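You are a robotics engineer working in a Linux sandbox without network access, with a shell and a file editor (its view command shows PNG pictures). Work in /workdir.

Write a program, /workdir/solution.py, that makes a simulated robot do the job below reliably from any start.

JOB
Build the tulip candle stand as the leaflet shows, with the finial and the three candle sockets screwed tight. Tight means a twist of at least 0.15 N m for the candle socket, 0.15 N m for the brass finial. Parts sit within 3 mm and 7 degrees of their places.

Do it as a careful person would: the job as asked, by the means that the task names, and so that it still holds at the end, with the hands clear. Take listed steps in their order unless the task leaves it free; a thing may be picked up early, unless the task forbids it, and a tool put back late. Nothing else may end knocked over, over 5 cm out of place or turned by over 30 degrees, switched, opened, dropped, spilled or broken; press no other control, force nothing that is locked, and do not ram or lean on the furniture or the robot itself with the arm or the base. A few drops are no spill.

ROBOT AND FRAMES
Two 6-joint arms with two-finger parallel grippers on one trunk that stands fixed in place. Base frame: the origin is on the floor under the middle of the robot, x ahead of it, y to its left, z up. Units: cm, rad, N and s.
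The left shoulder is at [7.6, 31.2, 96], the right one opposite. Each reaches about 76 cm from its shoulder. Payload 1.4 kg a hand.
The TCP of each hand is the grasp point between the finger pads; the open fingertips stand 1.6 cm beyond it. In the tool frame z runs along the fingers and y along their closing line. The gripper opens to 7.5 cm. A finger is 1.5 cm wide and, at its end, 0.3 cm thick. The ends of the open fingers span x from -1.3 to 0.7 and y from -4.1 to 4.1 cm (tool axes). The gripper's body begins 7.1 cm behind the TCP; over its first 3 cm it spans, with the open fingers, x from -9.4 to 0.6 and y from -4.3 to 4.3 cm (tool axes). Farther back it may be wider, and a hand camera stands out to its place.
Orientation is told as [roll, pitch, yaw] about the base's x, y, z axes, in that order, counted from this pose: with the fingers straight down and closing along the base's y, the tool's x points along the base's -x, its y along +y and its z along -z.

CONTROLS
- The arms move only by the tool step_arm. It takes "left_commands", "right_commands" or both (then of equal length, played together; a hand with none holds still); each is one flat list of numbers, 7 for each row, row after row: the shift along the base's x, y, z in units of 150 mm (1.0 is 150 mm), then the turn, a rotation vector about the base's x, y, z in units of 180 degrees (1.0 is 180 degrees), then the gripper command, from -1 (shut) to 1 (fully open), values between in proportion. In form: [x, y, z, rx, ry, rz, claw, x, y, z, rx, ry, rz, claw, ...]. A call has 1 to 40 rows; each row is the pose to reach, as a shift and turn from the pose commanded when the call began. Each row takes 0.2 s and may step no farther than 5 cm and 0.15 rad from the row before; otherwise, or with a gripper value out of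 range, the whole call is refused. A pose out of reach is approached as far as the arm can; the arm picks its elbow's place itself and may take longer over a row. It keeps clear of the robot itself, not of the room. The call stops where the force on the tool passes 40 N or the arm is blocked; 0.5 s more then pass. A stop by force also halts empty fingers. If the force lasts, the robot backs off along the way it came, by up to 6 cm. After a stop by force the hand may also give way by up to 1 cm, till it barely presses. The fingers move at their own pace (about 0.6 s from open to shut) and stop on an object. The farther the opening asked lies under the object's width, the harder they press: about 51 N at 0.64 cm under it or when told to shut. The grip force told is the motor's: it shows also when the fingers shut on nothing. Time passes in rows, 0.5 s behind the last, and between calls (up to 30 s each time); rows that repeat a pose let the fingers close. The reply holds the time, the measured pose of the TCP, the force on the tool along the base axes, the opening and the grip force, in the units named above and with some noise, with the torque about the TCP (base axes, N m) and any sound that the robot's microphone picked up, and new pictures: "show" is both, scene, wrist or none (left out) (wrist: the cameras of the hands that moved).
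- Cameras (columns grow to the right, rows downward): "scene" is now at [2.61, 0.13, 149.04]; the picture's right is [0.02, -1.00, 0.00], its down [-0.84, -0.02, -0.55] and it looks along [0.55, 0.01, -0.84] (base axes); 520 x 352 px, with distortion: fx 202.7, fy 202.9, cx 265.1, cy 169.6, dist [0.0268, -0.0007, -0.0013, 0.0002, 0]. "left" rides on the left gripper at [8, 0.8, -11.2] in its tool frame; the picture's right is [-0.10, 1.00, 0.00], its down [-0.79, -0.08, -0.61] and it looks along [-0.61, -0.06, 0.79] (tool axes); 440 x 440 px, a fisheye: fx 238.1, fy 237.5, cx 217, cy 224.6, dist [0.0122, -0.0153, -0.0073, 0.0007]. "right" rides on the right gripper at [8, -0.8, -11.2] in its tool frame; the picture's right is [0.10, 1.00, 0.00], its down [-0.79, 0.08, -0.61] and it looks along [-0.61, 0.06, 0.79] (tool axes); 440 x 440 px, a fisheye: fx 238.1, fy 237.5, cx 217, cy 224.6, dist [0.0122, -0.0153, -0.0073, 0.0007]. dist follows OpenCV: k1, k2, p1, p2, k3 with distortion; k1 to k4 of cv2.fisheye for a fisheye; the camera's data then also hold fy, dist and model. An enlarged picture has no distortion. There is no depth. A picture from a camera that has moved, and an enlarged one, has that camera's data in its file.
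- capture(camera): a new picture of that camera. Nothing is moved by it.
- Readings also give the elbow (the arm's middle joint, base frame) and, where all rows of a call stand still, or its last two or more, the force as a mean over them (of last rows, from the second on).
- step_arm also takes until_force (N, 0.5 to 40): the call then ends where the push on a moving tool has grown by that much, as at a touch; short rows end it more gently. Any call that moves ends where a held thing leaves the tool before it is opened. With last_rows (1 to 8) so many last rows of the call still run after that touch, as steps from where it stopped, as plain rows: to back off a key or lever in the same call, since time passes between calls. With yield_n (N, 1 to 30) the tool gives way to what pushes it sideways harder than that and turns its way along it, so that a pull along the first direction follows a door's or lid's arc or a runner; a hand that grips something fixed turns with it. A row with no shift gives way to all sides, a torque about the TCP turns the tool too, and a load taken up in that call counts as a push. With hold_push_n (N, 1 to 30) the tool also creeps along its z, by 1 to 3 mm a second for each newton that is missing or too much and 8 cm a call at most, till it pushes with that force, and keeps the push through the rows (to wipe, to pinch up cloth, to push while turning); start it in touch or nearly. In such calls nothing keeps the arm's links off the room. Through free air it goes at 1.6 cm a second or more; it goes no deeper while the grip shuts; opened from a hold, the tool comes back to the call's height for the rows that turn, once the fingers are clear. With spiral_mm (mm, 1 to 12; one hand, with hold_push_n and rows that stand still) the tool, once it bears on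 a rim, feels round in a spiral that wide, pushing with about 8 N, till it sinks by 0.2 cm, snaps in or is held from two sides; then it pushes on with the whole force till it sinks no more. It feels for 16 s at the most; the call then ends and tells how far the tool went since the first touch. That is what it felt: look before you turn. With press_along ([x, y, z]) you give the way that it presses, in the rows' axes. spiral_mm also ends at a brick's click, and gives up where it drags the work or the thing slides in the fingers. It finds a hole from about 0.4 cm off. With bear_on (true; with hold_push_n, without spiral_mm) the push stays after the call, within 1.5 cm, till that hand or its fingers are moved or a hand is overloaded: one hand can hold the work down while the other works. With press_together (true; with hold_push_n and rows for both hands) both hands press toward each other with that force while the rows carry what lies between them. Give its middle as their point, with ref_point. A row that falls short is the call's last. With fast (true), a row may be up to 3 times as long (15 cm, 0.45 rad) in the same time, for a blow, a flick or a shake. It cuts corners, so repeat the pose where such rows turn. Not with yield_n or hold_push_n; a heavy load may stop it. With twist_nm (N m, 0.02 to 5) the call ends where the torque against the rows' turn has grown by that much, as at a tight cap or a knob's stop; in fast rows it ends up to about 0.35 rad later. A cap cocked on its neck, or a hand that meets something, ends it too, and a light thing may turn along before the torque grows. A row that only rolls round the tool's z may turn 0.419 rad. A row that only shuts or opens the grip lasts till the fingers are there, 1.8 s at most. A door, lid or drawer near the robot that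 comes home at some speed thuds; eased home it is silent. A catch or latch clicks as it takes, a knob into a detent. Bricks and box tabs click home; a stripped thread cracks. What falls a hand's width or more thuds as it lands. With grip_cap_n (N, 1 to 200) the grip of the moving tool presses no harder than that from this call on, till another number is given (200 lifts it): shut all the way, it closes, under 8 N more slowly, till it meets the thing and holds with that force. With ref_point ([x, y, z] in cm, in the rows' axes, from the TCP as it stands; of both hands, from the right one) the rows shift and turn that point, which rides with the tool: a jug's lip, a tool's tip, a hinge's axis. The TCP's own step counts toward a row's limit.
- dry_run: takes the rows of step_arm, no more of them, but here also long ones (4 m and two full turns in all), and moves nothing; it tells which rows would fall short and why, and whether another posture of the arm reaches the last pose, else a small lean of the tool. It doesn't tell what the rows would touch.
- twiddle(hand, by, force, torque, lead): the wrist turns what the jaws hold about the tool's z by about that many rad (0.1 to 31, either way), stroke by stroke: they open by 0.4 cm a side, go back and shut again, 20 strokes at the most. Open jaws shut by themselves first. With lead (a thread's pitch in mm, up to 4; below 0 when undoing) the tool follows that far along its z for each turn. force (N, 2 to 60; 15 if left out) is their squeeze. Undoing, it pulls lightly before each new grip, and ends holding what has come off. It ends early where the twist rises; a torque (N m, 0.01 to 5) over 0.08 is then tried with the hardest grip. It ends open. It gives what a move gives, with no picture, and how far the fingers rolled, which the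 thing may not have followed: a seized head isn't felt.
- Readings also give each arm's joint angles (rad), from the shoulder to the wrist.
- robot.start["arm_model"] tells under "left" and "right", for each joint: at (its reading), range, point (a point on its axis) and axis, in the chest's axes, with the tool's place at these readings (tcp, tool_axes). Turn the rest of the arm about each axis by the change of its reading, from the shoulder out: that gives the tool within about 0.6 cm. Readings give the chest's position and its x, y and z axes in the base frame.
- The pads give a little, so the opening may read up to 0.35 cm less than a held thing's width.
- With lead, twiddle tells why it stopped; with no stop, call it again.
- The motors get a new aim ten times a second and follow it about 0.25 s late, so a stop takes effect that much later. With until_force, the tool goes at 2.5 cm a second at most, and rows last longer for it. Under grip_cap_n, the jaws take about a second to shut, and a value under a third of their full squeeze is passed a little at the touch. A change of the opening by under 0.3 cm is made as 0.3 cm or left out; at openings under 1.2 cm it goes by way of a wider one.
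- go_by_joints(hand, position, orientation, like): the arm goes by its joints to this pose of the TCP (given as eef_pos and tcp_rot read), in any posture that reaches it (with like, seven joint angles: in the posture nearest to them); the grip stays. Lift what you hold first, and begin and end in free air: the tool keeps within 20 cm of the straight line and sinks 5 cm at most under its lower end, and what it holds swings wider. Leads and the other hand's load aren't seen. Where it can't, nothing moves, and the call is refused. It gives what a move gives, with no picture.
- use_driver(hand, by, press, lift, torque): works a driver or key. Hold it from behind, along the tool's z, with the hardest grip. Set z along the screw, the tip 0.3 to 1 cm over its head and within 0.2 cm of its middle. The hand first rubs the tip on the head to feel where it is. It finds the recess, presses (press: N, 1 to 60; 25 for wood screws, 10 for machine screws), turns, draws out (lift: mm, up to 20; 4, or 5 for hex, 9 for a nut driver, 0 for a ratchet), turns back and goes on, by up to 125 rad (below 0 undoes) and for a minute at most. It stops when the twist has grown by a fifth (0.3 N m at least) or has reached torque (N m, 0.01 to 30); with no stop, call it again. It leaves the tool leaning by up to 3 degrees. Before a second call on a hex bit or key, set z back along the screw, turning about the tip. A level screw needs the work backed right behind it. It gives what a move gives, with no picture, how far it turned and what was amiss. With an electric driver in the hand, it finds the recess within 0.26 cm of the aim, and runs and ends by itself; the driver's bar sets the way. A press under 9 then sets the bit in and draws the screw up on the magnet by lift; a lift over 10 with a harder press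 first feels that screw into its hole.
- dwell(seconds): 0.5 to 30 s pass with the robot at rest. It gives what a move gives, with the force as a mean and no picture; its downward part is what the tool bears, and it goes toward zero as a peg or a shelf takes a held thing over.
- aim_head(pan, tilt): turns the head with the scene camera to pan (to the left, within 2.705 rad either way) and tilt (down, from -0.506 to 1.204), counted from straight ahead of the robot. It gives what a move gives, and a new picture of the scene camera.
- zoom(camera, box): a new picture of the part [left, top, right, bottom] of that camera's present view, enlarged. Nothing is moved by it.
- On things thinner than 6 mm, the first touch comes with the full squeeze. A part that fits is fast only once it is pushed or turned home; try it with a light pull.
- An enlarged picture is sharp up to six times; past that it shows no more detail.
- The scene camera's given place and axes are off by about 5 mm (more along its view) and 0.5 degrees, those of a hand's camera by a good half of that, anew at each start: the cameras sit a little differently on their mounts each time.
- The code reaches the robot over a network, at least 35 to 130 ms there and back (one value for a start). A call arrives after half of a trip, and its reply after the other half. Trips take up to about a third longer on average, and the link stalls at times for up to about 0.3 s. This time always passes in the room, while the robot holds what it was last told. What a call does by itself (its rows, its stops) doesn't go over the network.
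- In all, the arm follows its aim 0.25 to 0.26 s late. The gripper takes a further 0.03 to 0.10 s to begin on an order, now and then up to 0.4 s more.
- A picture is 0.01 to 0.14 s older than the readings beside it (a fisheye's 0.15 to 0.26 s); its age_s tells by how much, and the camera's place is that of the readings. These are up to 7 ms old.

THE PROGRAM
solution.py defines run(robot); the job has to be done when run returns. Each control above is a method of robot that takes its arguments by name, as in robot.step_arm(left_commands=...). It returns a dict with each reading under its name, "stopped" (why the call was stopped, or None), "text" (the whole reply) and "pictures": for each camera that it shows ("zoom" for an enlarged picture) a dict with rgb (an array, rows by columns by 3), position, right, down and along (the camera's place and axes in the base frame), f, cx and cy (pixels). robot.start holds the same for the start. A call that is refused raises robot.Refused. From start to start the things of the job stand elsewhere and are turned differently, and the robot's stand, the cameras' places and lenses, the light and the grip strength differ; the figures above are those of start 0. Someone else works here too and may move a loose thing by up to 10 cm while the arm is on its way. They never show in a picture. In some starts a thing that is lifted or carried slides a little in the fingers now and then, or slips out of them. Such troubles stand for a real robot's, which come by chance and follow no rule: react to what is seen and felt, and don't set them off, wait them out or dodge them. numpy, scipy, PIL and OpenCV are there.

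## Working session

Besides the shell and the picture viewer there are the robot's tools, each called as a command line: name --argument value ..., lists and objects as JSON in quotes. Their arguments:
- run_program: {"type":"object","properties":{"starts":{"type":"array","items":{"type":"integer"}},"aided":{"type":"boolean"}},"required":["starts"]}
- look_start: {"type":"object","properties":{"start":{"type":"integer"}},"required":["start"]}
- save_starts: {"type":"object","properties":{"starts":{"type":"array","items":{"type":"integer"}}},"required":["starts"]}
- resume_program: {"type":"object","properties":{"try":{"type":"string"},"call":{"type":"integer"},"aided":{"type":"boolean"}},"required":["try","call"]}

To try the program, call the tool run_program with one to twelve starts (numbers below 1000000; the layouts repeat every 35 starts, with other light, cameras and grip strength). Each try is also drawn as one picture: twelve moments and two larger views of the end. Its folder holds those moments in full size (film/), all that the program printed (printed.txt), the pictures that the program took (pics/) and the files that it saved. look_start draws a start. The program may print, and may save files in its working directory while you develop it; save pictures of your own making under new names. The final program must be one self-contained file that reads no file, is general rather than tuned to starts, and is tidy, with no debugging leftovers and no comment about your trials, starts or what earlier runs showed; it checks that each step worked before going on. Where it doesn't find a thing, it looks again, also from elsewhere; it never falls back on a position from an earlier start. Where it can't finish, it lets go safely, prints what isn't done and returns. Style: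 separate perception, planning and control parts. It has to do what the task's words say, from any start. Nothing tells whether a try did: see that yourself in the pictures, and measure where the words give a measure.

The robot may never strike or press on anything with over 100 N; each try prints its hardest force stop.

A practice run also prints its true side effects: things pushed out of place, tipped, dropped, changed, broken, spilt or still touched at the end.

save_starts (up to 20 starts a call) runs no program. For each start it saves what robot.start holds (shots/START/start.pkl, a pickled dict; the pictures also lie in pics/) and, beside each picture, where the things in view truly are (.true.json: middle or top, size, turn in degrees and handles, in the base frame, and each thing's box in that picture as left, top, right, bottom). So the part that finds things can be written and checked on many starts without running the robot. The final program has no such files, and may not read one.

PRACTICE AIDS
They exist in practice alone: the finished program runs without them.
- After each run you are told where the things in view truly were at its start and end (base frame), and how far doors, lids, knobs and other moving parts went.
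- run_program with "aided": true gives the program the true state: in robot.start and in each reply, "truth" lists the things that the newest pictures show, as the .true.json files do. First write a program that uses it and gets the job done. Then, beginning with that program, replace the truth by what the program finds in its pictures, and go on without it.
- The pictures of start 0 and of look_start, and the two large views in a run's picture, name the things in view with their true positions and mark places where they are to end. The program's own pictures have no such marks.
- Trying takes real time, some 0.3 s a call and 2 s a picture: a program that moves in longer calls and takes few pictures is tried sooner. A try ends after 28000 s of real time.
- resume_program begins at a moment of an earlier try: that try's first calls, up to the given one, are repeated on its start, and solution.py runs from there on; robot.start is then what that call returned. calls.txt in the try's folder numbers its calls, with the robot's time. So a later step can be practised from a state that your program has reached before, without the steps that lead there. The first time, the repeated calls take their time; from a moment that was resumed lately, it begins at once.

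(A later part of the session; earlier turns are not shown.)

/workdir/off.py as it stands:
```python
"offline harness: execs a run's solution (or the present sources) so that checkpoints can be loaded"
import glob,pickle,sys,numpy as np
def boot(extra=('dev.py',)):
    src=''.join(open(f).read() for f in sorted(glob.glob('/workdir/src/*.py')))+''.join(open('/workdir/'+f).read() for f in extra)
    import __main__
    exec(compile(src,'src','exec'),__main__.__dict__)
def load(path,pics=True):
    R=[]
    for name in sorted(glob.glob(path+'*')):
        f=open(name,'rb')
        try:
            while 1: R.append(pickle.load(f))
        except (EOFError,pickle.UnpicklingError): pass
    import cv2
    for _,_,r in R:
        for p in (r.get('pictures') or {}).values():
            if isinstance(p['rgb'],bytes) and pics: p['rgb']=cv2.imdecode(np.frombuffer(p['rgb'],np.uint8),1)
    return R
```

```bash
cd /workdir && cat src/50_plan*; cat dry.py
```

```text
# =====================================================================================
# Planning: grasps, viewpoints and ways through free air
# =====================================================================================

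AZIMUTHS = np.arange(-180, 180, 10) * DEG
TILTS = np.array([30, 35, 25, 40, 20, 45, 15, 10, 5, 0, -5]) * DEG
LOOSE_TOP = TRAY_FLOOR + GLASS.height

# Balls (along the link, across it, radius) that stand for the upper arm, the forearm and the wrist.
LINK_BALLS = ([(along, 0, 4.7) for along in np.linspace(4, 26, 6)],
              [(4, -4.5, 5.8), (10, -3, 4.2), (15, -3, 4.4), (20, -2, 4.3), (25, -0.3, 5.3)],
              [(2.8, 0.6, 4.4), (9.9, -2.7, 3.6), (5.9, 3.2, 3.6)])
# Sections through a finger's hull: where along the tool's z, how far it reaches along its x, and how thick it is there.
FINGER_HULL = [*np.linspace((1.45, -0.43, 0.3), (-5.3, -9.3, 2.45), 9), (-6.8, -9.3, 2.45)]
# How far forward, sideways and up the plate that carries the arms and the head's post reach.
TRUNK = np.array([(16.0, 42.5, 86.2), (1.0, 4.0, 150.0)])


def grasp(kind, at, azimuth, tilt):
    """The tool's pose that grips a part at a pose; azimuth and tilt are counted as if the part were set upright."""
    axes = turn_between(Z, at[:3, 2]) @ pointing(azimuth, tilt)
    ahead = np.cross(axes[:, 1], at[:3, 2])
    tip = apply(at, (kind.grip_at, 0, kind.tip_height + 1.1 * max(0.0, -math.sin(tilt))))
    return pose(tip - (0.56 * math.cos(tilt) - 0.4 * math.sin(tilt)) * ahead - axes @ FINGER_TIP, axes)


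def holds(at, to_mount):
    """The tilts, the best first, and for each the azimuths, with which a part may be gripped to mount or else to move it."""
    if not is_lying(at):
        return [(tilt, AZIMUTHS) for tilt in TILTS]
    along = azimuth_of(at[:3, 2])
    if to_mount:
        return [(tilt * DEG, [along]) for tilt in (72, 80, 65, 90)]
    return [((lean + 90 * side) * DEG, [along + math.pi * (side < 0)]) for lean in (10, 0, 20, 30, -15) for side in (1, -1)]


def holding_at(part, seat, height, azimuth):
    """The tool's pose that holds its part a height above a seat."""
    there = seat.at @ pose(height * Z)
    if part.kind.round:
        there = there @ upright((0, 0, 0), azimuth - attitude(there @ inv(part.local))[0])
    return there @ inv(part.local)


@lru_cache(maxsize=64)
def hand_balls(opening):
    """Balls (x, y, z, radius) in the tool's axes that stand for the fingers, the gripper and the camera."""
    balls = []
    for side, (z, reach, thickness) in product((1, -1), FINGER_HULL):
        for y, count in ((0, 3), (thickness, 2 + math.ceil(-reach / 2))):
            balls += [(x, side * (opening / 2 + y), z, 0.05) for x in np.linspace(FINGER_TIP[0], reach, count)]
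    balls += [(x, y, -9, 2.2) for x in (-7.6, -4.4, -1.2) for y in (-4, 0, 4)]
    balls += [(-9, y, -7.5, 0.7) for y in np.linspace(-4.2, 4.2, 7)]
    balls += [(-4.4, 0, z, 3.4) for z in (-13, -17)]
    balls += [(8.5, 0, -12, 2.3), (5, 0, -12.5, 1.3), (2, 0, -12.5, 1.3)]
    return np.array(balls)


def part_balls(kind):
    """Balls in the part's axes that stand for its underside and flanks."""
    return np.array([(x + radius * math.cos(a), y + radius * math.sin(a), z, 0.05) for x, y, radius, low, high in kind.bulk
                     for a in np.arange(8) * math.pi / 4 for z in (low, high)])


def placed(balls, at):
    return np.c_[apply(at, balls[:, :3]), balls[:, 3]]


def apart(balls, others):
    """The gap between two sets of balls."""
    return float(np.min(cdist(balls[:, :3], others[:, :3]) - balls[:, 3:] - others[:, 3]))


class Posture:
    """Balls that stand for an arm at some joint readings: as the robot reckons them, and where they truly are."""

    def __init__(self, arm, joints, opening):
        tool, slope, points = arm.chain.forward(joints)
        links = []
        for start, end, balls in zip(points[1:], points[2:], map(np.array, LINK_BALLS)):
            along = unit(end - start)
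            links.append(np.c_[start + balls[:, :2] @ (along, np.cross(slope[3:, 1], along)), balls[:, 2]])
        self.hand = placed(hand_balls(round(opening, 1)), tool)
        self.inner = np.vstack([[(*(arm.chain.base + height * Z), 5.2) for height in (-3, 1, 5)], links[0]])
        self.outer = np.vstack([*links[1:], self.hand])
        self.whole = np.vstack([self.inner, self.outer])
        self.at = arm.tool_at(joints)
        self.balls = placed(self.outer, self.at @ inv(tool))

    def freedom(self, others):
        """How far the arm is from where the robot would halt it: at its trunk, at itself or at postures of the other arm."""
        points = np.c_[self.outer[:, 0], np.abs(self.outer[:, 1]), self.outer[:, 2]]
        trunk = np.min(box_gaps(points[:, None] - TRUNK) - self.outer[:, 3:])
        return min([trunk - 0.5, apart(self.hand, self.inner) - 0.5] + [apart(self.whole, o.whole) - 1.3 for o in others])


class Obstacles:
    """Things as upright cylinders, of which some are frail, a floor, and the trays' rims."""

    def __init__(self, sturdy, frail, layout, level, floor):
        self.cylinders = np.vstack(frail + sturdy + [(0, 0, -1e3, 0, 0)])
        self.frail = np.arange(len(self.cylinders)) < sum(map(len, frail))
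        self.layout, self.level, self.floor = layout, level, floor

    def clearance(self, balls, caution=1.0):
        """The least gap to some balls; one at a frail thing is divided by caution."""
        beyond = np.stack([cdist(balls[:, :2], self.cylinders[:, :2]), np.abs(balls[:, 2:3] - self.cylinders[:, 2])], axis=2)
        things = (box_gaps(beyond - self.cylinders[:, 3:]) - balls[:, 3:]) / np.where(self.frail, caution, 1)
        height = balls[:, 2] - self.level
        rims = box_gaps(np.c_[np.abs(self.layout.on_tray(balls)) - RIM_WIDTH / 2 + 0.2, height - RIM_TOP])
        return float(min(things.min(), np.min(np.minimum(rims, height - self.floor) - balls[:, 3])))


class Planner:
    """Chooses poses and ways from what the eyes know; it shuns tool poses in which there has been trouble."""

    def __init__(self, eyes, arms):
        self.eyes, self.arms, self.setbacks = eyes, arms, []
        self.resting = {arm: Posture(arm, arm.chain.inverse(self.rest_pose(arm)), FULL_OPENING) for arm in arms}

    def other(self, arm):
        return self.arms[1] if arm is self.arms[0] else self.arms[0]

    def obstacles(self, without=(), floor=-np.inf):
        """All that is on the table but the parts named."""
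        eyes, parts = self.eyes, [part for part in self.eyes.parts if part not in without]
        sturdy = [part.kind.cylinders(part.at) for part in parts if part.kind is not GLASS]
        sturdy += [(*(holder + 0.9 * Z), 1.45, 0.9) for holder in eyes.holders]
        frail = [GLASS.cylinders(part.at) for part in parts if part.kind is GLASS]
        return Obstacles(sturdy, frail, eyes.layout, eyes.level, floor)

    def around(self, seat, part):
        """What a hand that holds a part on a seat may run into; what lies right under the part is always cleared."""
        under = [other for other in self.eyes.stand if other.seat and np.linalg.norm((other.seat.at - seat.at)[:2, 3]) < 0.5]
        return self.obstacles([part, *under])

    @staticmethod
    def rest_pose(arm):
        return pose((22, 42 * arm.sign, 99), pointing(0.3 * arm.sign, 25 * DEG))

    @staticmethod
    def posture(arm, joints=None):
        return Posture(arm, arm.joints if joints is None else joints, max(arm.opening, arm.width))

    def viewpoint(self, arm, point, turn=0.0, tilt=15 * DEG, back=11.0):
        """A pose, above all the parts, from which an arm's camera overlooks a point."""
        azimuth, room = self.bearing(arm, point) + turn, self.obstacles()
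        for extra in sorted(range(-10, 25, 2), key=abs):
            at = pose(np.r_[point[:2], self.summit() + 5.5] - (back + extra) * heading(azimuth), pointing(azimuth, tilt))
            if self.ease(arm, [at], FULL_OPENING, room) > 0.25:
                return at
        raise NoWay('the %s arm has no viewpoint' % arm.side)

    def summit(self):
        """How high the stand reaches."""
        return max([self.eyes.level + STUD_TOP] + [part.at[2, 3] + part.kind.height for part in self.eyes.stand])

    def overhead(self, arm, tool, kind):
        """The tool's pose that grips a kind of part, lifted till it would clear any loose part or as far as there is room."""
        room, clear, height = self.obstacles(), self.eyes.level + LOOSE_TOP + 2.5 - tool[2, 3], kind.lift
        while height < clear and self.ease(arm, [shifted(tool, (height + 1) * Z)], kind.opening, room) > 0.05:
            height += 1
        return shifted(tool, height * Z)

    def hover(self, seat):
        """The height above a seat at which a part is clear of the stand, wherever that may have been pushed."""
        return max(seat.entry + 1.8, self.summit() + 0.8 - seat.at[2, 3])

    def way_up(self, arm, height):
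        """A track that lifts the tool by a height; where that is out of reach, it also draws back and tilts."""
        start, others = arm.at, [self.posture(self.other(arm))]
        back, least = -heading(attitude(start)[0]), min(0.0, self.posture(arm).freedom(others))
        for lift, slant in product((height, 0.7 * height, 0.4 * height), (0, 0.3, -0.2, 0.6, 1.0)):
            with suppress(NoWay):
                goal = nudged(start, np.r_[lift * (Z + slant * back), -0.25 * slant * start[:3, 1]])
                track = arm.track(line(start, goal, 0.8))
                if self.posture(arm, track[-1]).freedom(others) >= least:
                    return track
        return [arm.joints]

    def route(self, arm, goal):
        """A track of joint readings from where the arm is up, across and down to a goal.

        If it can, it crosses higher than any loose part reaches, as one may have been moved.
        """
        start, end = arm.at, arm.solve(goal)
        if arm.chain.room(end) < 0.03:
            raise NoWay('the %s arm does not reach' % arm.side)
        room, others = self.obstacles([arm.held], floor=1.5), [self.posture(self.other(arm))]
        load = placed(part_balls(arm.held.kind), arm.held.local) if arm.held else np.zeros((0, 4))

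        def gap_at(joints, across=True):
            posture = self.posture(arm, joints)
            balls = np.vstack([posture.balls, placed(load, posture.at)])
            above = max(0.9, balls[:, 2].min() - self.eyes.level - LOOSE_TOP + 1.8) if across else np.inf
            return min(room.clearance(balls), above, 0.6 + 2 * posture.freedom(others))

        def leg(at, joints, height, back):
            """The pose and the readings at the top of the way up from an end, and how narrow that way gets."""
            via = self.raised(arm, at, height, back)
            top, there = arm.solve(via, joints), gap_at(joints, False)
            if arm.chain.room(top) < 0.05:
                return via, top, -np.inf
            gaps = [gap_at(joints + share * (top - joints), False) for share in (0.25, 0.5, 0.75)]
            return via, top, min([gap for gap in gaps if gap < min(there, 2.0) - 0.3], default=np.inf)

        best = -np.inf, None
        for back, rise in product((0, 5, -6, 10, 15), (0, 2, 4, 6, 8, 10, 12, 15, 18, 21, 24, 27)):
            height = min(start[2, 3], goal[2, 3]) + rise
            vias, tops, gaps = zip(leg(start, arm.joints, height, back), leg(goal, end, height, back))
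            if min(gaps) > best[0] + 0.2:
                gap = min(*gaps, *map(gap_at, np.linspace(*tops, 14)))
                best = (gap, vias, *tops) if gap > best[0] + 0.2 else best
            if best[0] >= 2.3:
                break
        if best[0] < 0.6:
            raise NoWay('the %s arm has no free way' % arm.side)
        _, vias, first, last = best
        track = []
        if np.abs(difference(vias[0], start)).max() > 0.1:
            track += arm.track(line(start, vias[0], 2.5, np.abs(first - arm.joints).max()))
        way = np.linalg.norm(vias[1][:3, 3] - vias[0][:3, 3])
        count = math.ceil(1.5 * max(way / 3.5, np.abs(last - first).max() / 0.12) + 0.5)
        track += [first + share * (last - first) for share in eased(count)]
        if np.abs(difference(vias[1], goal)).max() > 0.1:
            track += arm.track(line(vias[1], goal, 2.0, np.abs(end - last).max()), last)
        return track

    @staticmethod
    def raised(arm, at, height, back):
        """The pose lifted to a height and, where that is far up, drawn back toward the arm's base."""
        lift = max(0.0, height - at[2, 3])
        return shifted(at, lift * Z - back * unit((at[:3, 3] - arm.chain.base) * (1, 1, 0)))

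    @staticmethod
    def bearing(arm, point):
        return azimuth_of(point - arm.chain.base)

    def ease(self, arm, poses, opening, room, lift=0.0):
        """How comfortable some tool poses are, up to a lift above them: 1 at best, under 0 when out of reach or of room."""
        joints, worst, others = None, 1.0, [self.resting[self.other(arm)]]
        for at, height in product(poses, np.linspace(0, lift, 1 + math.ceil(lift / 2.5))):
            joints = arm.solve(shifted(at, height * Z), joints)
            worst = min(worst, (arm.chain.room(joints) - 0.08) / 0.3)
            if worst < 0:
                return worst
            posture = Posture(arm, joints, opening)
            worst = min(worst, room.clearance(posture.balls, 2.0) - 0.1, posture.freedom(others))
        return worst

    def way_to_watch(self, arm, point, work):
        """A track, or None, to where an idle arm's camera sees a point, across the view of the other arm at some work."""
        worker, room, options = self.other(arm), self.obstacles(floor=2.0), []
        others = [self.posture(worker), self.posture(worker, worker.solve(work, worker.joints))]
        sight = azimuth_of(point - worker.camera.at[:3, 3])
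        for turn in np.arange(-60, 61, 15) * DEG:
            azimuth = self.bearing(arm, point) + turn
            for distance, rise, tilt in ((24, 4, 45), (24, 8, 40), (28, 4, 45), (28, 10, 40), (32, 12, 40)):
                axes = pointing(azimuth, tilt * DEG)
                eye = point - distance * heading(azimuth) + rise * Z
                at = pose(eye - axes @ arm.camera.nominal[:3, 3], axes)
                joints = arm.solve(at)
                if arm.chain.room(joints) > 0.15:
                    posture = Posture(arm, joints, FULL_OPENING)
                    gap = min(room.clearance(posture.balls), 1.2 + posture.freedom(others))
                    cost = 0.08 * distance + 0.05 * rise + 0.2 * abs(turn) - 3 * abs(math.sin(azimuth - sight))
                    if gap > 2.0:
                        options.append((min(gap, 3.5) - cost - self.dread(at), at))
        for _, at in sorted(options, key=lambda option: -option[0])[:16]:
            with suppress(NoWay):
                return self.route(arm, at)
        return None

    def dread(self, tool):
        """How much a tool pose is like those in which there has been trouble."""
< truncated lines 277-278 >
...0.4 * sum(math.exp(-twist @ twist) for twist in unlike)

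    def comfort(self, arm, tools, lift, opening, room, lead=0.0):
        """For each tool pose, how well an arm manages it and a lift from it; it likes to point a lead past its bearing."""
        scores = []
        for tool in tools:
            turn = wrap(attitude(tool)[0] - self.bearing(arm, tool[:3, 3]))
            ease = self.ease(arm, [tool], opening, room, lift) if abs(turn) < 1.75 else -1
            scores.append(min(ease, 5 * ease - 1) - 0.2 * (turn - lead) ** 2 - self.dread(tool) if ease > 0 else -np.inf)
        return np.array(scores)

    def choose_hold(self, arm, part, at, seat):
        """A score, and the tilt and the azimuth with which an arm best takes a part from a pose, to a seat if there is one."""
        kind, room, best = part.kind, self.obstacles([part], floor=TRAY_FLOOR - 0.7), (-np.inf, None, None)
        for rank, (tilt, azimuths) in enumerate([] if seat and part.upended else holds(at, bool(seat))):
            if best[0] > 1.95 - 0.1 * rank:
                break
            tools = [grasp(kind, at, azimuth, tilt) for azimuth in azimuths]
            scores = self.comfort(arm, tools, kind.lift, kind.opening, room) - 0.1 * rank
            if seat and np.isfinite(scores).any():
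                tools = [grasp(kind, seat.at, a, tilt) for a in AZIMUTHS] if kind.round else seat.at @ inv(at) @ tools
                there = self.comfort(arm, tools, max(self.hover(seat), kind.lift), kind.opening, self.around(seat, part))
                scores += there.max() if kind.round else there
            if scores.max() > best[0]:
                best = scores.max(), tilt, azimuths[np.argmax(scores)]
        return best

    def choose_fetch(self, parts, seat=None):
        """The arm, the part, the tilt and the azimuth with which to take up one of some parts, or None; near ones go first."""
        pairs = sorted(((arm, part) for arm in self.arms for part in parts),
                       key=lambda pair: np.linalg.norm((pair[1].middle - pair[0].chain.base)[:2]))
        best = -np.inf, None
        for arm, part in pairs:
            score, tilt, azimuth = self.choose_hold(arm, part, part.at, seat)
            if score > best[0]:
                best = score, (arm, part, tilt, azimuth)
            if best[0] > 0.9:
                break
        return best[1]

    def choose_azimuth(self, arm, seat):
        """The azimuth from which an arm best sets the part that it holds on a seat."""
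        part = arm.held
        azimuths = AZIMUTHS if part.kind.round else AZIMUTHS[:1]
        tools = [holding_at(part, seat, 0, azimuth) for azimuth in azimuths]
        scores = self.comfort(arm, tools, self.hover(seat), part.kind.opening, self.around(seat, part), 0.7 * part.kind.screws)
        if part.kind.round and not np.isfinite(scores).any():
            raise Trouble('the %s cannot be set down as it is held' % part.kind)
        return azimuths[np.argmax(scores)]

    def choose_seat(self, seats):
        """The seat to fill next: the farthest, so that no hand has to reach over what is mounted."""
        arm = min(self.arms, key=lambda arm: min([np.linalg.norm(part.middle - arm.chain.base) for part in self.eyes.loose
                                                  if part.kind is seats[0].kind], default=0))
        return max(seats, key=lambda seat: np.linalg.norm(apply(seat.at, seat.kind.grip_point) - arm.chain.base))

    def choose_spot(self, arm, seat=None):
        """A tool pose that puts the held part on a free place of a tray, from where it can be taken to a seat if one is given.

        The part is to rest as it did before; where that is out of reach, it is let go just above the tray as it hangs.
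        One that stood on its head is tipped so far that it will sink on its side.
        """
        part, layout, floor = arm.held, self.eyes.layout, self.eyes.level + TRAY_FLOOR
        room, balls = self.obstacles([part], floor=TRAY_FLOOR - 0.7), placed(part_balls(part.kind), part.local)
        others = self.obstacles([part])
        resting = (part.rest if is_lying(part.rest) else np.eye(4)) @ inv(part.local)
        resting = rot(-Z * attitude(resting)[0]) @ resting[:3, :3]
        if part.upended:
            resting, seat = rot(Y * 65 * DEG * (not is_lying(part.rest))) @ resting, None
        grid = list(product(range(-12, 13, 2), range(-10, 11, 2)))
        spots = np.array([(*(tray + offset), floor) for tray in layout.trays for offset in grid])
        options = []
        for spot in spots[layout.on_tray(spots) > part.kind.size + 2]:
            for turn in np.array([0, 45, -45, 80, -80]) * DEG:
                for rank, axes in enumerate([resting, pointing(0, 15 * DEG)][:1 if seat else 2]):
                    axes = rot(Z * (self.bearing(arm, spot) + turn)) @ axes
                    hull = balls[:, :3] @ axes.T
                    tool = pose(spot - np.r_[hull.mean(axis=0)[:2], hull[:, 2].min()], axes)
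                    cost = 0.02 * np.linalg.norm((spot - arm.chain.base)[:2]) + 0.2 * abs(turn) + 4 * rank
                    options.append((cost - min(others.clearance(placed(balls, tool)), 3), tool))
        for _, tool in sorted(options, key=lambda option: option[0]):
            if self.ease(arm, [tool], part.kind.opening, room, part.kind.lift) > 0.05 and (
                    not seat or any(self.choose_hold(hand, part, tool @ part.local, seat)[0] > 0.3 for hand in self.arms)):
                return tool
        raise Trouble('there is no good place for the %s' % part.kind)

    def site_cost(self, centres, yaws):
        """How awkward the cups are to reach, and how far they hang over the trays, when the foot stands at these places."""
        turns = yaws[:, None] + np.arange(3) * THIRD
        cups = centres[:, None] + (POCKET_RADIUS + CUP_REACH) * np.stack([np.cos(turns), np.sin(turns)], axis=2)
        cost = np.maximum(self.eyes.layout.on_tray(cups).max(axis=1) + 4.5, 0) ** 2
        for arm, easy in zip(self.arms, (48, 42)):
            reach = np.linalg.norm(cups - arm.chain.base[:2], axis=2)
            cost = cost + np.maximum(reach.max(axis=1) - easy, 0) ** 2 + np.maximum(29 - reach.min(axis=1), 0) ** 2
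        return cost

    def choose_tow(self):
        """The arm, and the foot's poses on the way, that bring it to a better place; None if it is good enough.

        Lifted a little by the end of a bracket, the foot swivels on its far edge and slides along that bracket.
        """
        foot, room_at = self.eyes.foot, self.eyes.layout.room
        centre, yaw = foot.at[:2, 3], azimuth_of(foot.at[:3, 0])
        now = self.site_cost(centre[None], np.array([yaw]))[0]
        margin = min(FOOT_RADIUS + 1.0, room_at(centre[None])[0] - 0.2)
        grid = np.meshgrid(yaw + np.arange(3) * THIRD, np.arange(-70, 71, 7) * DEG, np.arange(0, 24), np.arange(-49, 50, 7) * DEG)
        start, first, distance, second = (axis.ravel() for axis in grid)

        def place(index, shares):
            along = lambda angle: np.stack([np.cos(angle), np.sin(angle)], axis=-1)
            angle = start[index] + shares[0] * first[index]
            heel = centre - FOOT_HEEL * along(start[index]) + shares[1] * distance[index, None] * along(angle)
            angle = angle + shares[2] * second[index]
            return heel + FOOT_HEEL * along(angle), angle

        stages = [np.clip(t - np.arange(3), 0, 1) for t in np.linspace(0, 3, 19)]
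        cost = self.site_cost(*place(slice(None), (1, 1, 1))) + 4 * (first ** 2 + second ** 2) + 0.1 * distance
        for shares in stages:
            cost[room_at(place(slice(None), shares)[0]) < margin] = np.inf
        cost[np.cos(start) > 0.3] = np.inf
        level = foot.at[2, 3]
        room = self.obstacles([foot])
        for index in np.argsort(cost)[:400]:
            if cost[index] > 0.7 * now - 8:
                break
            poses = [upright((*xy, level), angle) for xy, angle in (place(index, shares) for shares in stages)]
            for arm in sorted(self.arms, key=lambda arm: -heading(start[index]) @ unit(arm.chain.base - foot.at[:3, 3])):
                for tilt in (35 * DEG, 45 * DEG, 55 * DEG):
                    tools = [grasp(FOOT, at, azimuth_of(at[:3, 0]) + math.pi, tilt) for at in poses]
                    way = [shifted(tools[0], 4 * Z), *tools[::3], shifted(tools[-1], 4 * Z)]
                    if self.ease(arm, way, FOOT.opening, room) > 0.3:
                        return arm, tilt, poses
        return None

    def free_to_turn(self, arm, kind, tools, room):
        return [self.ease(arm, [tool], kind.opening, room, 1.2) > 0.1 for tool in tools]

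    def first_stroke(self, arm, seat):
        """How far an arm can turn the part that it holds on a seat clockwise."""
        angles = np.arange(1, 19) * 10 * DEG
        tools = [turned_about(arm.at, seat.at[:3, 3], -angle) for angle in angles]
        return angles[max(0, [*self.free_to_turn(arm, seat.kind, tools, self.around(seat, arm.held)), False].index(False) - 1)]

    def choose_stroke(self, arm, seat):
        """A score, the tilt, the first azimuth and the angle of the best strokes by which an arm can screw a part in."""
        kind, room, best = seat.kind, self.around(seat, seat.part), (-np.inf, None, None, None)
        turns = self.bearing(arm, seat.at[:3, 3]) + np.arange(90, -91, -10) * DEG
        for tilt in np.arange(5, 41, 5) * DEG:
            if best[0] > math.pi - tilt:
                break
            first = 0
            for last, free in enumerate(self.free_to_turn(arm, kind, [grasp(kind, seat.at, a, tilt) for a in turns], room)):
                first = first if free else last + 1
                if last > first + 2 and turns[first] - turns[last] - tilt > best[0]:
                    best = turns[first] - turns[last] - tilt, tilt, turns[first], turns[first] - turns[last]
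        return best

"kinematic dry run of the whole job on recorded surveys: dry.py DX RUN..."
from off import *; boot(())
import os,time,traceback
def head(path,n=8):
    f=open(path,'rb'); R=[pickle.load(f) for _ in range(n)]
    for _,_,r in R:
        for p in (r.get('pictures') or {}).values():
            if isinstance(p['rgb'],bytes): p['rgb']=cv2.imdecode(np.frombuffer(p['rgb'],np.uint8),1)
    return R
class Fake:
    Refused=ValueError
    def __init__(s,R,z): s.R=R; s.start=R[0][2]; s.z=z
    def go_by_joints(s,**k): return s.R[1 if k['hand']=='left' else 2][2]
    def aim_head(s,**k): return s.R[3][2]
    def zoom(s,**k): return s.R[s.z.pop(0)][2]
class NoFit:
    def support(s,*a): return 1
    def undo(s): pass
    def retry(s,*a): pass
    def promising(s,*a): pass
J=[None]; LOW=[]
def follow(arm,track,*a,**k):
    plan=J[0].plan; others=[plan.posture(plan.other(arm))]
    fr=min(plan.posture(arm,j).freedom(others) for j in track[::2]+track[-1:])
    if fr<0: LOW.append('%s:%.1f'%('>'.join(f.name for f in traceback.extract_stack()[-4:-1]),fr))
    arm.joints=arm.aim=track[-1]; arm.cached=(None,None); arm.force=arm.torque=np.zeros(3); ROWS[0]+=len(track)
ROWS=[0]
def grip(arm,opening,squeeze=None): arm.opening=arm.width=min(opening,7.5)
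def clasp(h,arm,kind,sq): arm.opening=0; arm.width=2*kind.grip_radius-0.08
def feed(h,arm,seat,az): arm.move(holding_at(arm.held,seat,0,az))
def screw(h,arm,seat):
    _,tilt,first,angle=h.plan.choose_stroke(arm,seat)
    if tilt is None: raise Trouble('no room to turn')
    NOTE.append('%s t%d a%d'%(arm.side[0],tilt/DEG+.5,angle/DEG+.5))
    h.swing(arm,seat,first,tilt); h.turn(arm,seat,angle); h.swing(arm,seat,first-angle/2,max(tilt,20*DEG))
NOTE=[]
dx=float(sys.argv[1]); saved={c:dict(c.__dict__) for c in (Eyes,Arm,Hands,Planner)}
for run in sys.argv[2:]:
    for c,d in saved.items():
        for k,v in d.items():
            if callable(v) or isinstance(v,staticmethod): setattr(c,k,v)
    R=head('/workdir/runs/014_start%s/rec.pkl'%run); job=J[0]=Job(Fake(R,[5,4,6])); eyes=job.eyes; t=time.time(); LOW.clear(); NOTE.clear(); ROWS[0]=0
    job.look_round()
    for th in [t for r in R for t in r[2].get('truth',[])]:
        c=np.array(th['centre']); p=next((p for p in eyes.lost if p.kind.name.split()[-1]==th['name'].split()[-1] and p.kind.round),None)
        if p and min(np.linalg.norm(q.at[:2,3]-c[:2]) for q in eyes.parts)>3:
            p.put(eyes.table,pose((c[0],c[1],0.6)),np.zeros(6)); eyes.lost.remove(p); eyes.parts.append(p)
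    print(run,'lost',[p.kind for p in eyes.lost],'nearest x %.1f'%(dx+min(p.at[0,3] for p in eyes.loose)),'%.0f s'%(time.time()-t))
    for p in eyes.parts: p.nominal[0,3]+=dx
    eyes.layout=Layout([c+(dx,0) for c in eyes.layout.outlines])
    Arm.follow=follow; Arm.grip=grip; Arm.settle=lambda a,g,*k: a.move(g); Arm.slacken=lambda a,g: a.move(g)
    Hands.clasp=clasp; Hands.feed=Hands.lower=feed; Hands.screw=screw
    for n in 'whole zoom check_round remember survey search_with map_trays'.split(): setattr(Eyes,n,lambda *a,**k:None)
    Eyes.fit=Eyes.look=lambda *a,**k:NoFit(); Eyes.missing=lambda s:[]
    def wrapw(*a,_w=Planner.way_to_watch):
        v=_w(*a)
        if v is None: NOTE.append('NOWATCH')
        return v
    Planner.way_to_watch=wrapw
    def wrapf(s,parts,seat=None,_w=Planner.choose_fetch):
        v=_w(s,parts,seat)
        if v is None: NOTE.append('%s:None'%(parts and parts[0].kind))
        else:
            arm,part,tilt,az=v; k=part.kind; room=s.obstacles([part]); gl=Obstacles([],[GLASS.cylinders(p.at) for p in s.eyes.parts if p.kind is GLASS and p is not part],s.eyes.layout,-100,-1e3)
            Ps=[Posture(arm,arm.solve(shifted(grasp(k,part.at,az,tilt),h*Z)),k.opening).balls for h in (0,1.5,3)]
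            NOTE.append('%s:%s%d/%d c%.1f g%.1f'%(k.name.split()[-1][:4],arm.side[0],round(tilt/DEG),round(az/DEG),min(room.clearance(b) for b in Ps),min(9,*[gl.clearance(b) for b in Ps])))
        return v
    Planner.choose_fetch=wrapf
    def wrapr(s,arm,goal,_w=Planner.route):
        try: return _w(s,arm,goal)
        except Trouble:
            np.set_printoptions(precision=1,suppress=True); oth=[s.posture(s.other(arm))]; room=s.obstacles([arm.held],floor=1.5)
            print('   route fail','>'.join(f.name for f in traceback.extract_stack()[-5:-1]),arm.side,arm.held,'other',s.other(arm).at[:3,3])
            for j in np.linspace(arm.joints,arm.solve(goal),7):
                P=s.posture(arm,j); print('      ',P.at[:3,3],np.array(attitude(P.at))/DEG,'room %.2f self %.1f other %.1f clear %.1f'%(arm.chain.room(j),P.freedom([]),P.freedom(oth),room.clearance(P.balls)),'hand-inner %.1f'%apart(P.hand,P.inner),np.round(j,2).tolist())
            raise
    Planner.route=wrapr
    job.straighten=lambda:None; job.look_round=lambda:None; job.ATTEMPTS=2
    for a in job.arms: follow(a,[a.chain.inverse(job.plan.rest_pose(a))])
    try: job.build()
    except Trouble as e: print('GAVE UP',e)
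    job.finish(); print('   %.0f s rows %d'%(time.time()-t,ROWS[0]),' | '.join(NOTE),LOW,flush=True)
```

```bash
cd /workdir && wc -l runs/033_start216/calls.txt && cut -c1-170 runs/033_start216/calls.txt | sed -n 1,110p; ls runs/033_start216/film; ls runs/033_start216/pics | head -80; ls runs | tail -50
```

```text
217 runs/033_start216/calls.txt
1 1.4 s go_by_joints
2 2.6 s go_by_joints
3 3.8 s aim_head
4 3.9 s zoom
5 4.0 s zoom
6 4.1 s zoom
7 16.8 s step_arm
8 16.8 s capture
9 21.0 s step_arm
10 21.0 s capture
11 21.5 s zoom
12 25.7 s step_arm
13 25.8 s zoom
14 30.2 s step_arm
15 33.8 s step_arm
16 33.9 s capture
17 39.0 s step_arm
18 39.1 s capture
19 39.5 s zoom
20 43.7 s step_arm
21 43.8 s zoom
22 49.7 s step_arm
23 56.2 s step_arm
24 57.4 s step_arm
25 57.4 s zoom
26 60.9 s step_arm
27 61.0 s zoom
28 62.4 s step_arm
29 63.8 s step_arm
30 67.5 s step_arm
31 69.5 s step_arm
32 70.7 s step_arm
33 72.1 s step_arm
34 76.1 s step_arm
35 82.1 s step_arm
36 82.2 s zoom
37 82.3 s zoom
38 82.3 s zoom
39 90.4 s step_arm
40 91.4 s step_arm
41 91.5 s zoom
42 93.0 s step_arm
43 96.4 s step_arm
44 96.5 s zoom
45 97.7 s step_arm
46 98.8 s step_arm
47 99.7 s step_arm
48 100.7 s step_arm
49 101.7 s step_arm
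50 102.9 s step_arm
51 104.3 s step_arm
52 111.1 s step_arm
53 114.3 s step_arm
54 116.3 s step_arm
55 117.5 s step_arm
56 120.1 s step_arm
57 120.2 s zoom
58 125.8 s step_arm
59 125.8 s zoom
60 125.9 s zoom
61 126.0 s zoom
62 132.8 s step_arm
63 132.8 s capture
64 136.0 s step_arm
65 136.1 s zoom
66 137.8 s step_arm
67 141.2 s step_arm
68 141.2 s zoom
69 142.5 s step_arm
70 143.5 s step_arm
71 144.5 s step_arm
72 145.5 s step_arm
73 146.5 s step_arm
74 147.5 s step_arm
75 148.7 s step_arm
76 151.9 s step_arm
77 152.0 s zoom
78 163.6 s step_arm
79 165.9 s step_arm
80 171.7 s step_arm
81 171.7 s zoom
82 171.8 s zoom
83 175.4 s step_arm
84 178.4 s step_arm
85 180.4 s step_arm
86 180.5 s zoom
87 180.6 s zoom
88 183.6 s step_arm
89 184.6 s step_arm
90 185.5 s step_arm
91 186.5 s step_arm
92 187.5 s step_arm
93 188.5 s step_arm
94 190.5 s step_arm
95 190.6 s zoom
96 190.7 s zoom
97 194.6 s step_arm
98 195.6 s step_arm
99 195.7 s zoom
100 195.8 s zoom
101 199.4 s step_arm
102 200.4 s step_arm
103 201.4 s step_arm
104 202.4 s step_arm
105 203.5 s step_arm
106 204.5 s step_arm
107 206.7 s step_arm
108 206.7 s zoom
109 206.8 s zoom
110 210.7 s step_arm
00_0s.png
01_26s.png
02_56s.png
03_76s.png
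04_96s.png
05_126s.png
06_149s.png
07_196s.png
08_233s.png
09_284s.png
10_366s.png
11_419s.png
000_left.json
000_left.png
000_right.json
000_right.png
000_scene.json
000_scene.png
003_scene.json
003_scene.png
004_zoom.json
004_zoom.png
005_zoom.json
005_zoom.png
006_zoom.json
006_zoom.png
009_left.json
009_left.png
011_left.json
011_left.png
012_zoom.json
012_zoom.png
015_zoom.json
015_zoom.png
019_right.json
019_right.png
022_right.json
022_right.png
023_zoom.json
023_zoom.png
025_zoom.json
025_zoom.png
031_zoom.json
031_zoom.png
033_zoom.json
033_zoom.png
046_zoom.json
046_zoom.png
047_zoom.json
047_zoom.png
048_zoom.json
048_zoom.png
052_zoom.json
052_zoom.png
056_zoom.json
056_zoom.png
072_zoom.json
072_zoom.png
075_zoom.json
075_zoom.png
076_zoom.json
076_zoom.png
077_zoom.json
077_zoom.png
080_left.json
080_left.png
082_zoom.json
082_zoom.png
086_zoom.json
086_zoom.png
096_zoom.json
096_zoom.png
101_zoom.json
101_zoom.png
102_zoom.json
102_zoom.png
107_zoom.json
107_zoom.png
108_zoom.json
108_zoom.png
117_zoom.json
117_zoom.png
118_zoom.json
118_zoom.png
122_zoom.json
122_zoom.png
123_zoom.json
123_zoom.png
132_zoom.json
132_zoom.png
133_zoom.json
133_zoom.png
025_start141
025_start144
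025_start145
025_start147
025_start148
025_start151
025_start154
025_start158
025_start159
026_start20
026_start21
026_start22
026_start23
026_start24
026_start25
026_start26
026_start27
026_start28
026_start29
026_start30
026_start31
027_start140
028_start140
029_start175
029_start177
029_start179
029_start181
029_start183
029_start185
029_start187
029_start189
029_start55
029_start57
029_start64
029_start65
030_start55
031_start181
032_start181
033_start210
033_start211
033_start213
033_start216
033_start217
033_start218
033_start222
033_start230
033_start232
033_start32
033_start33
033_start34
```

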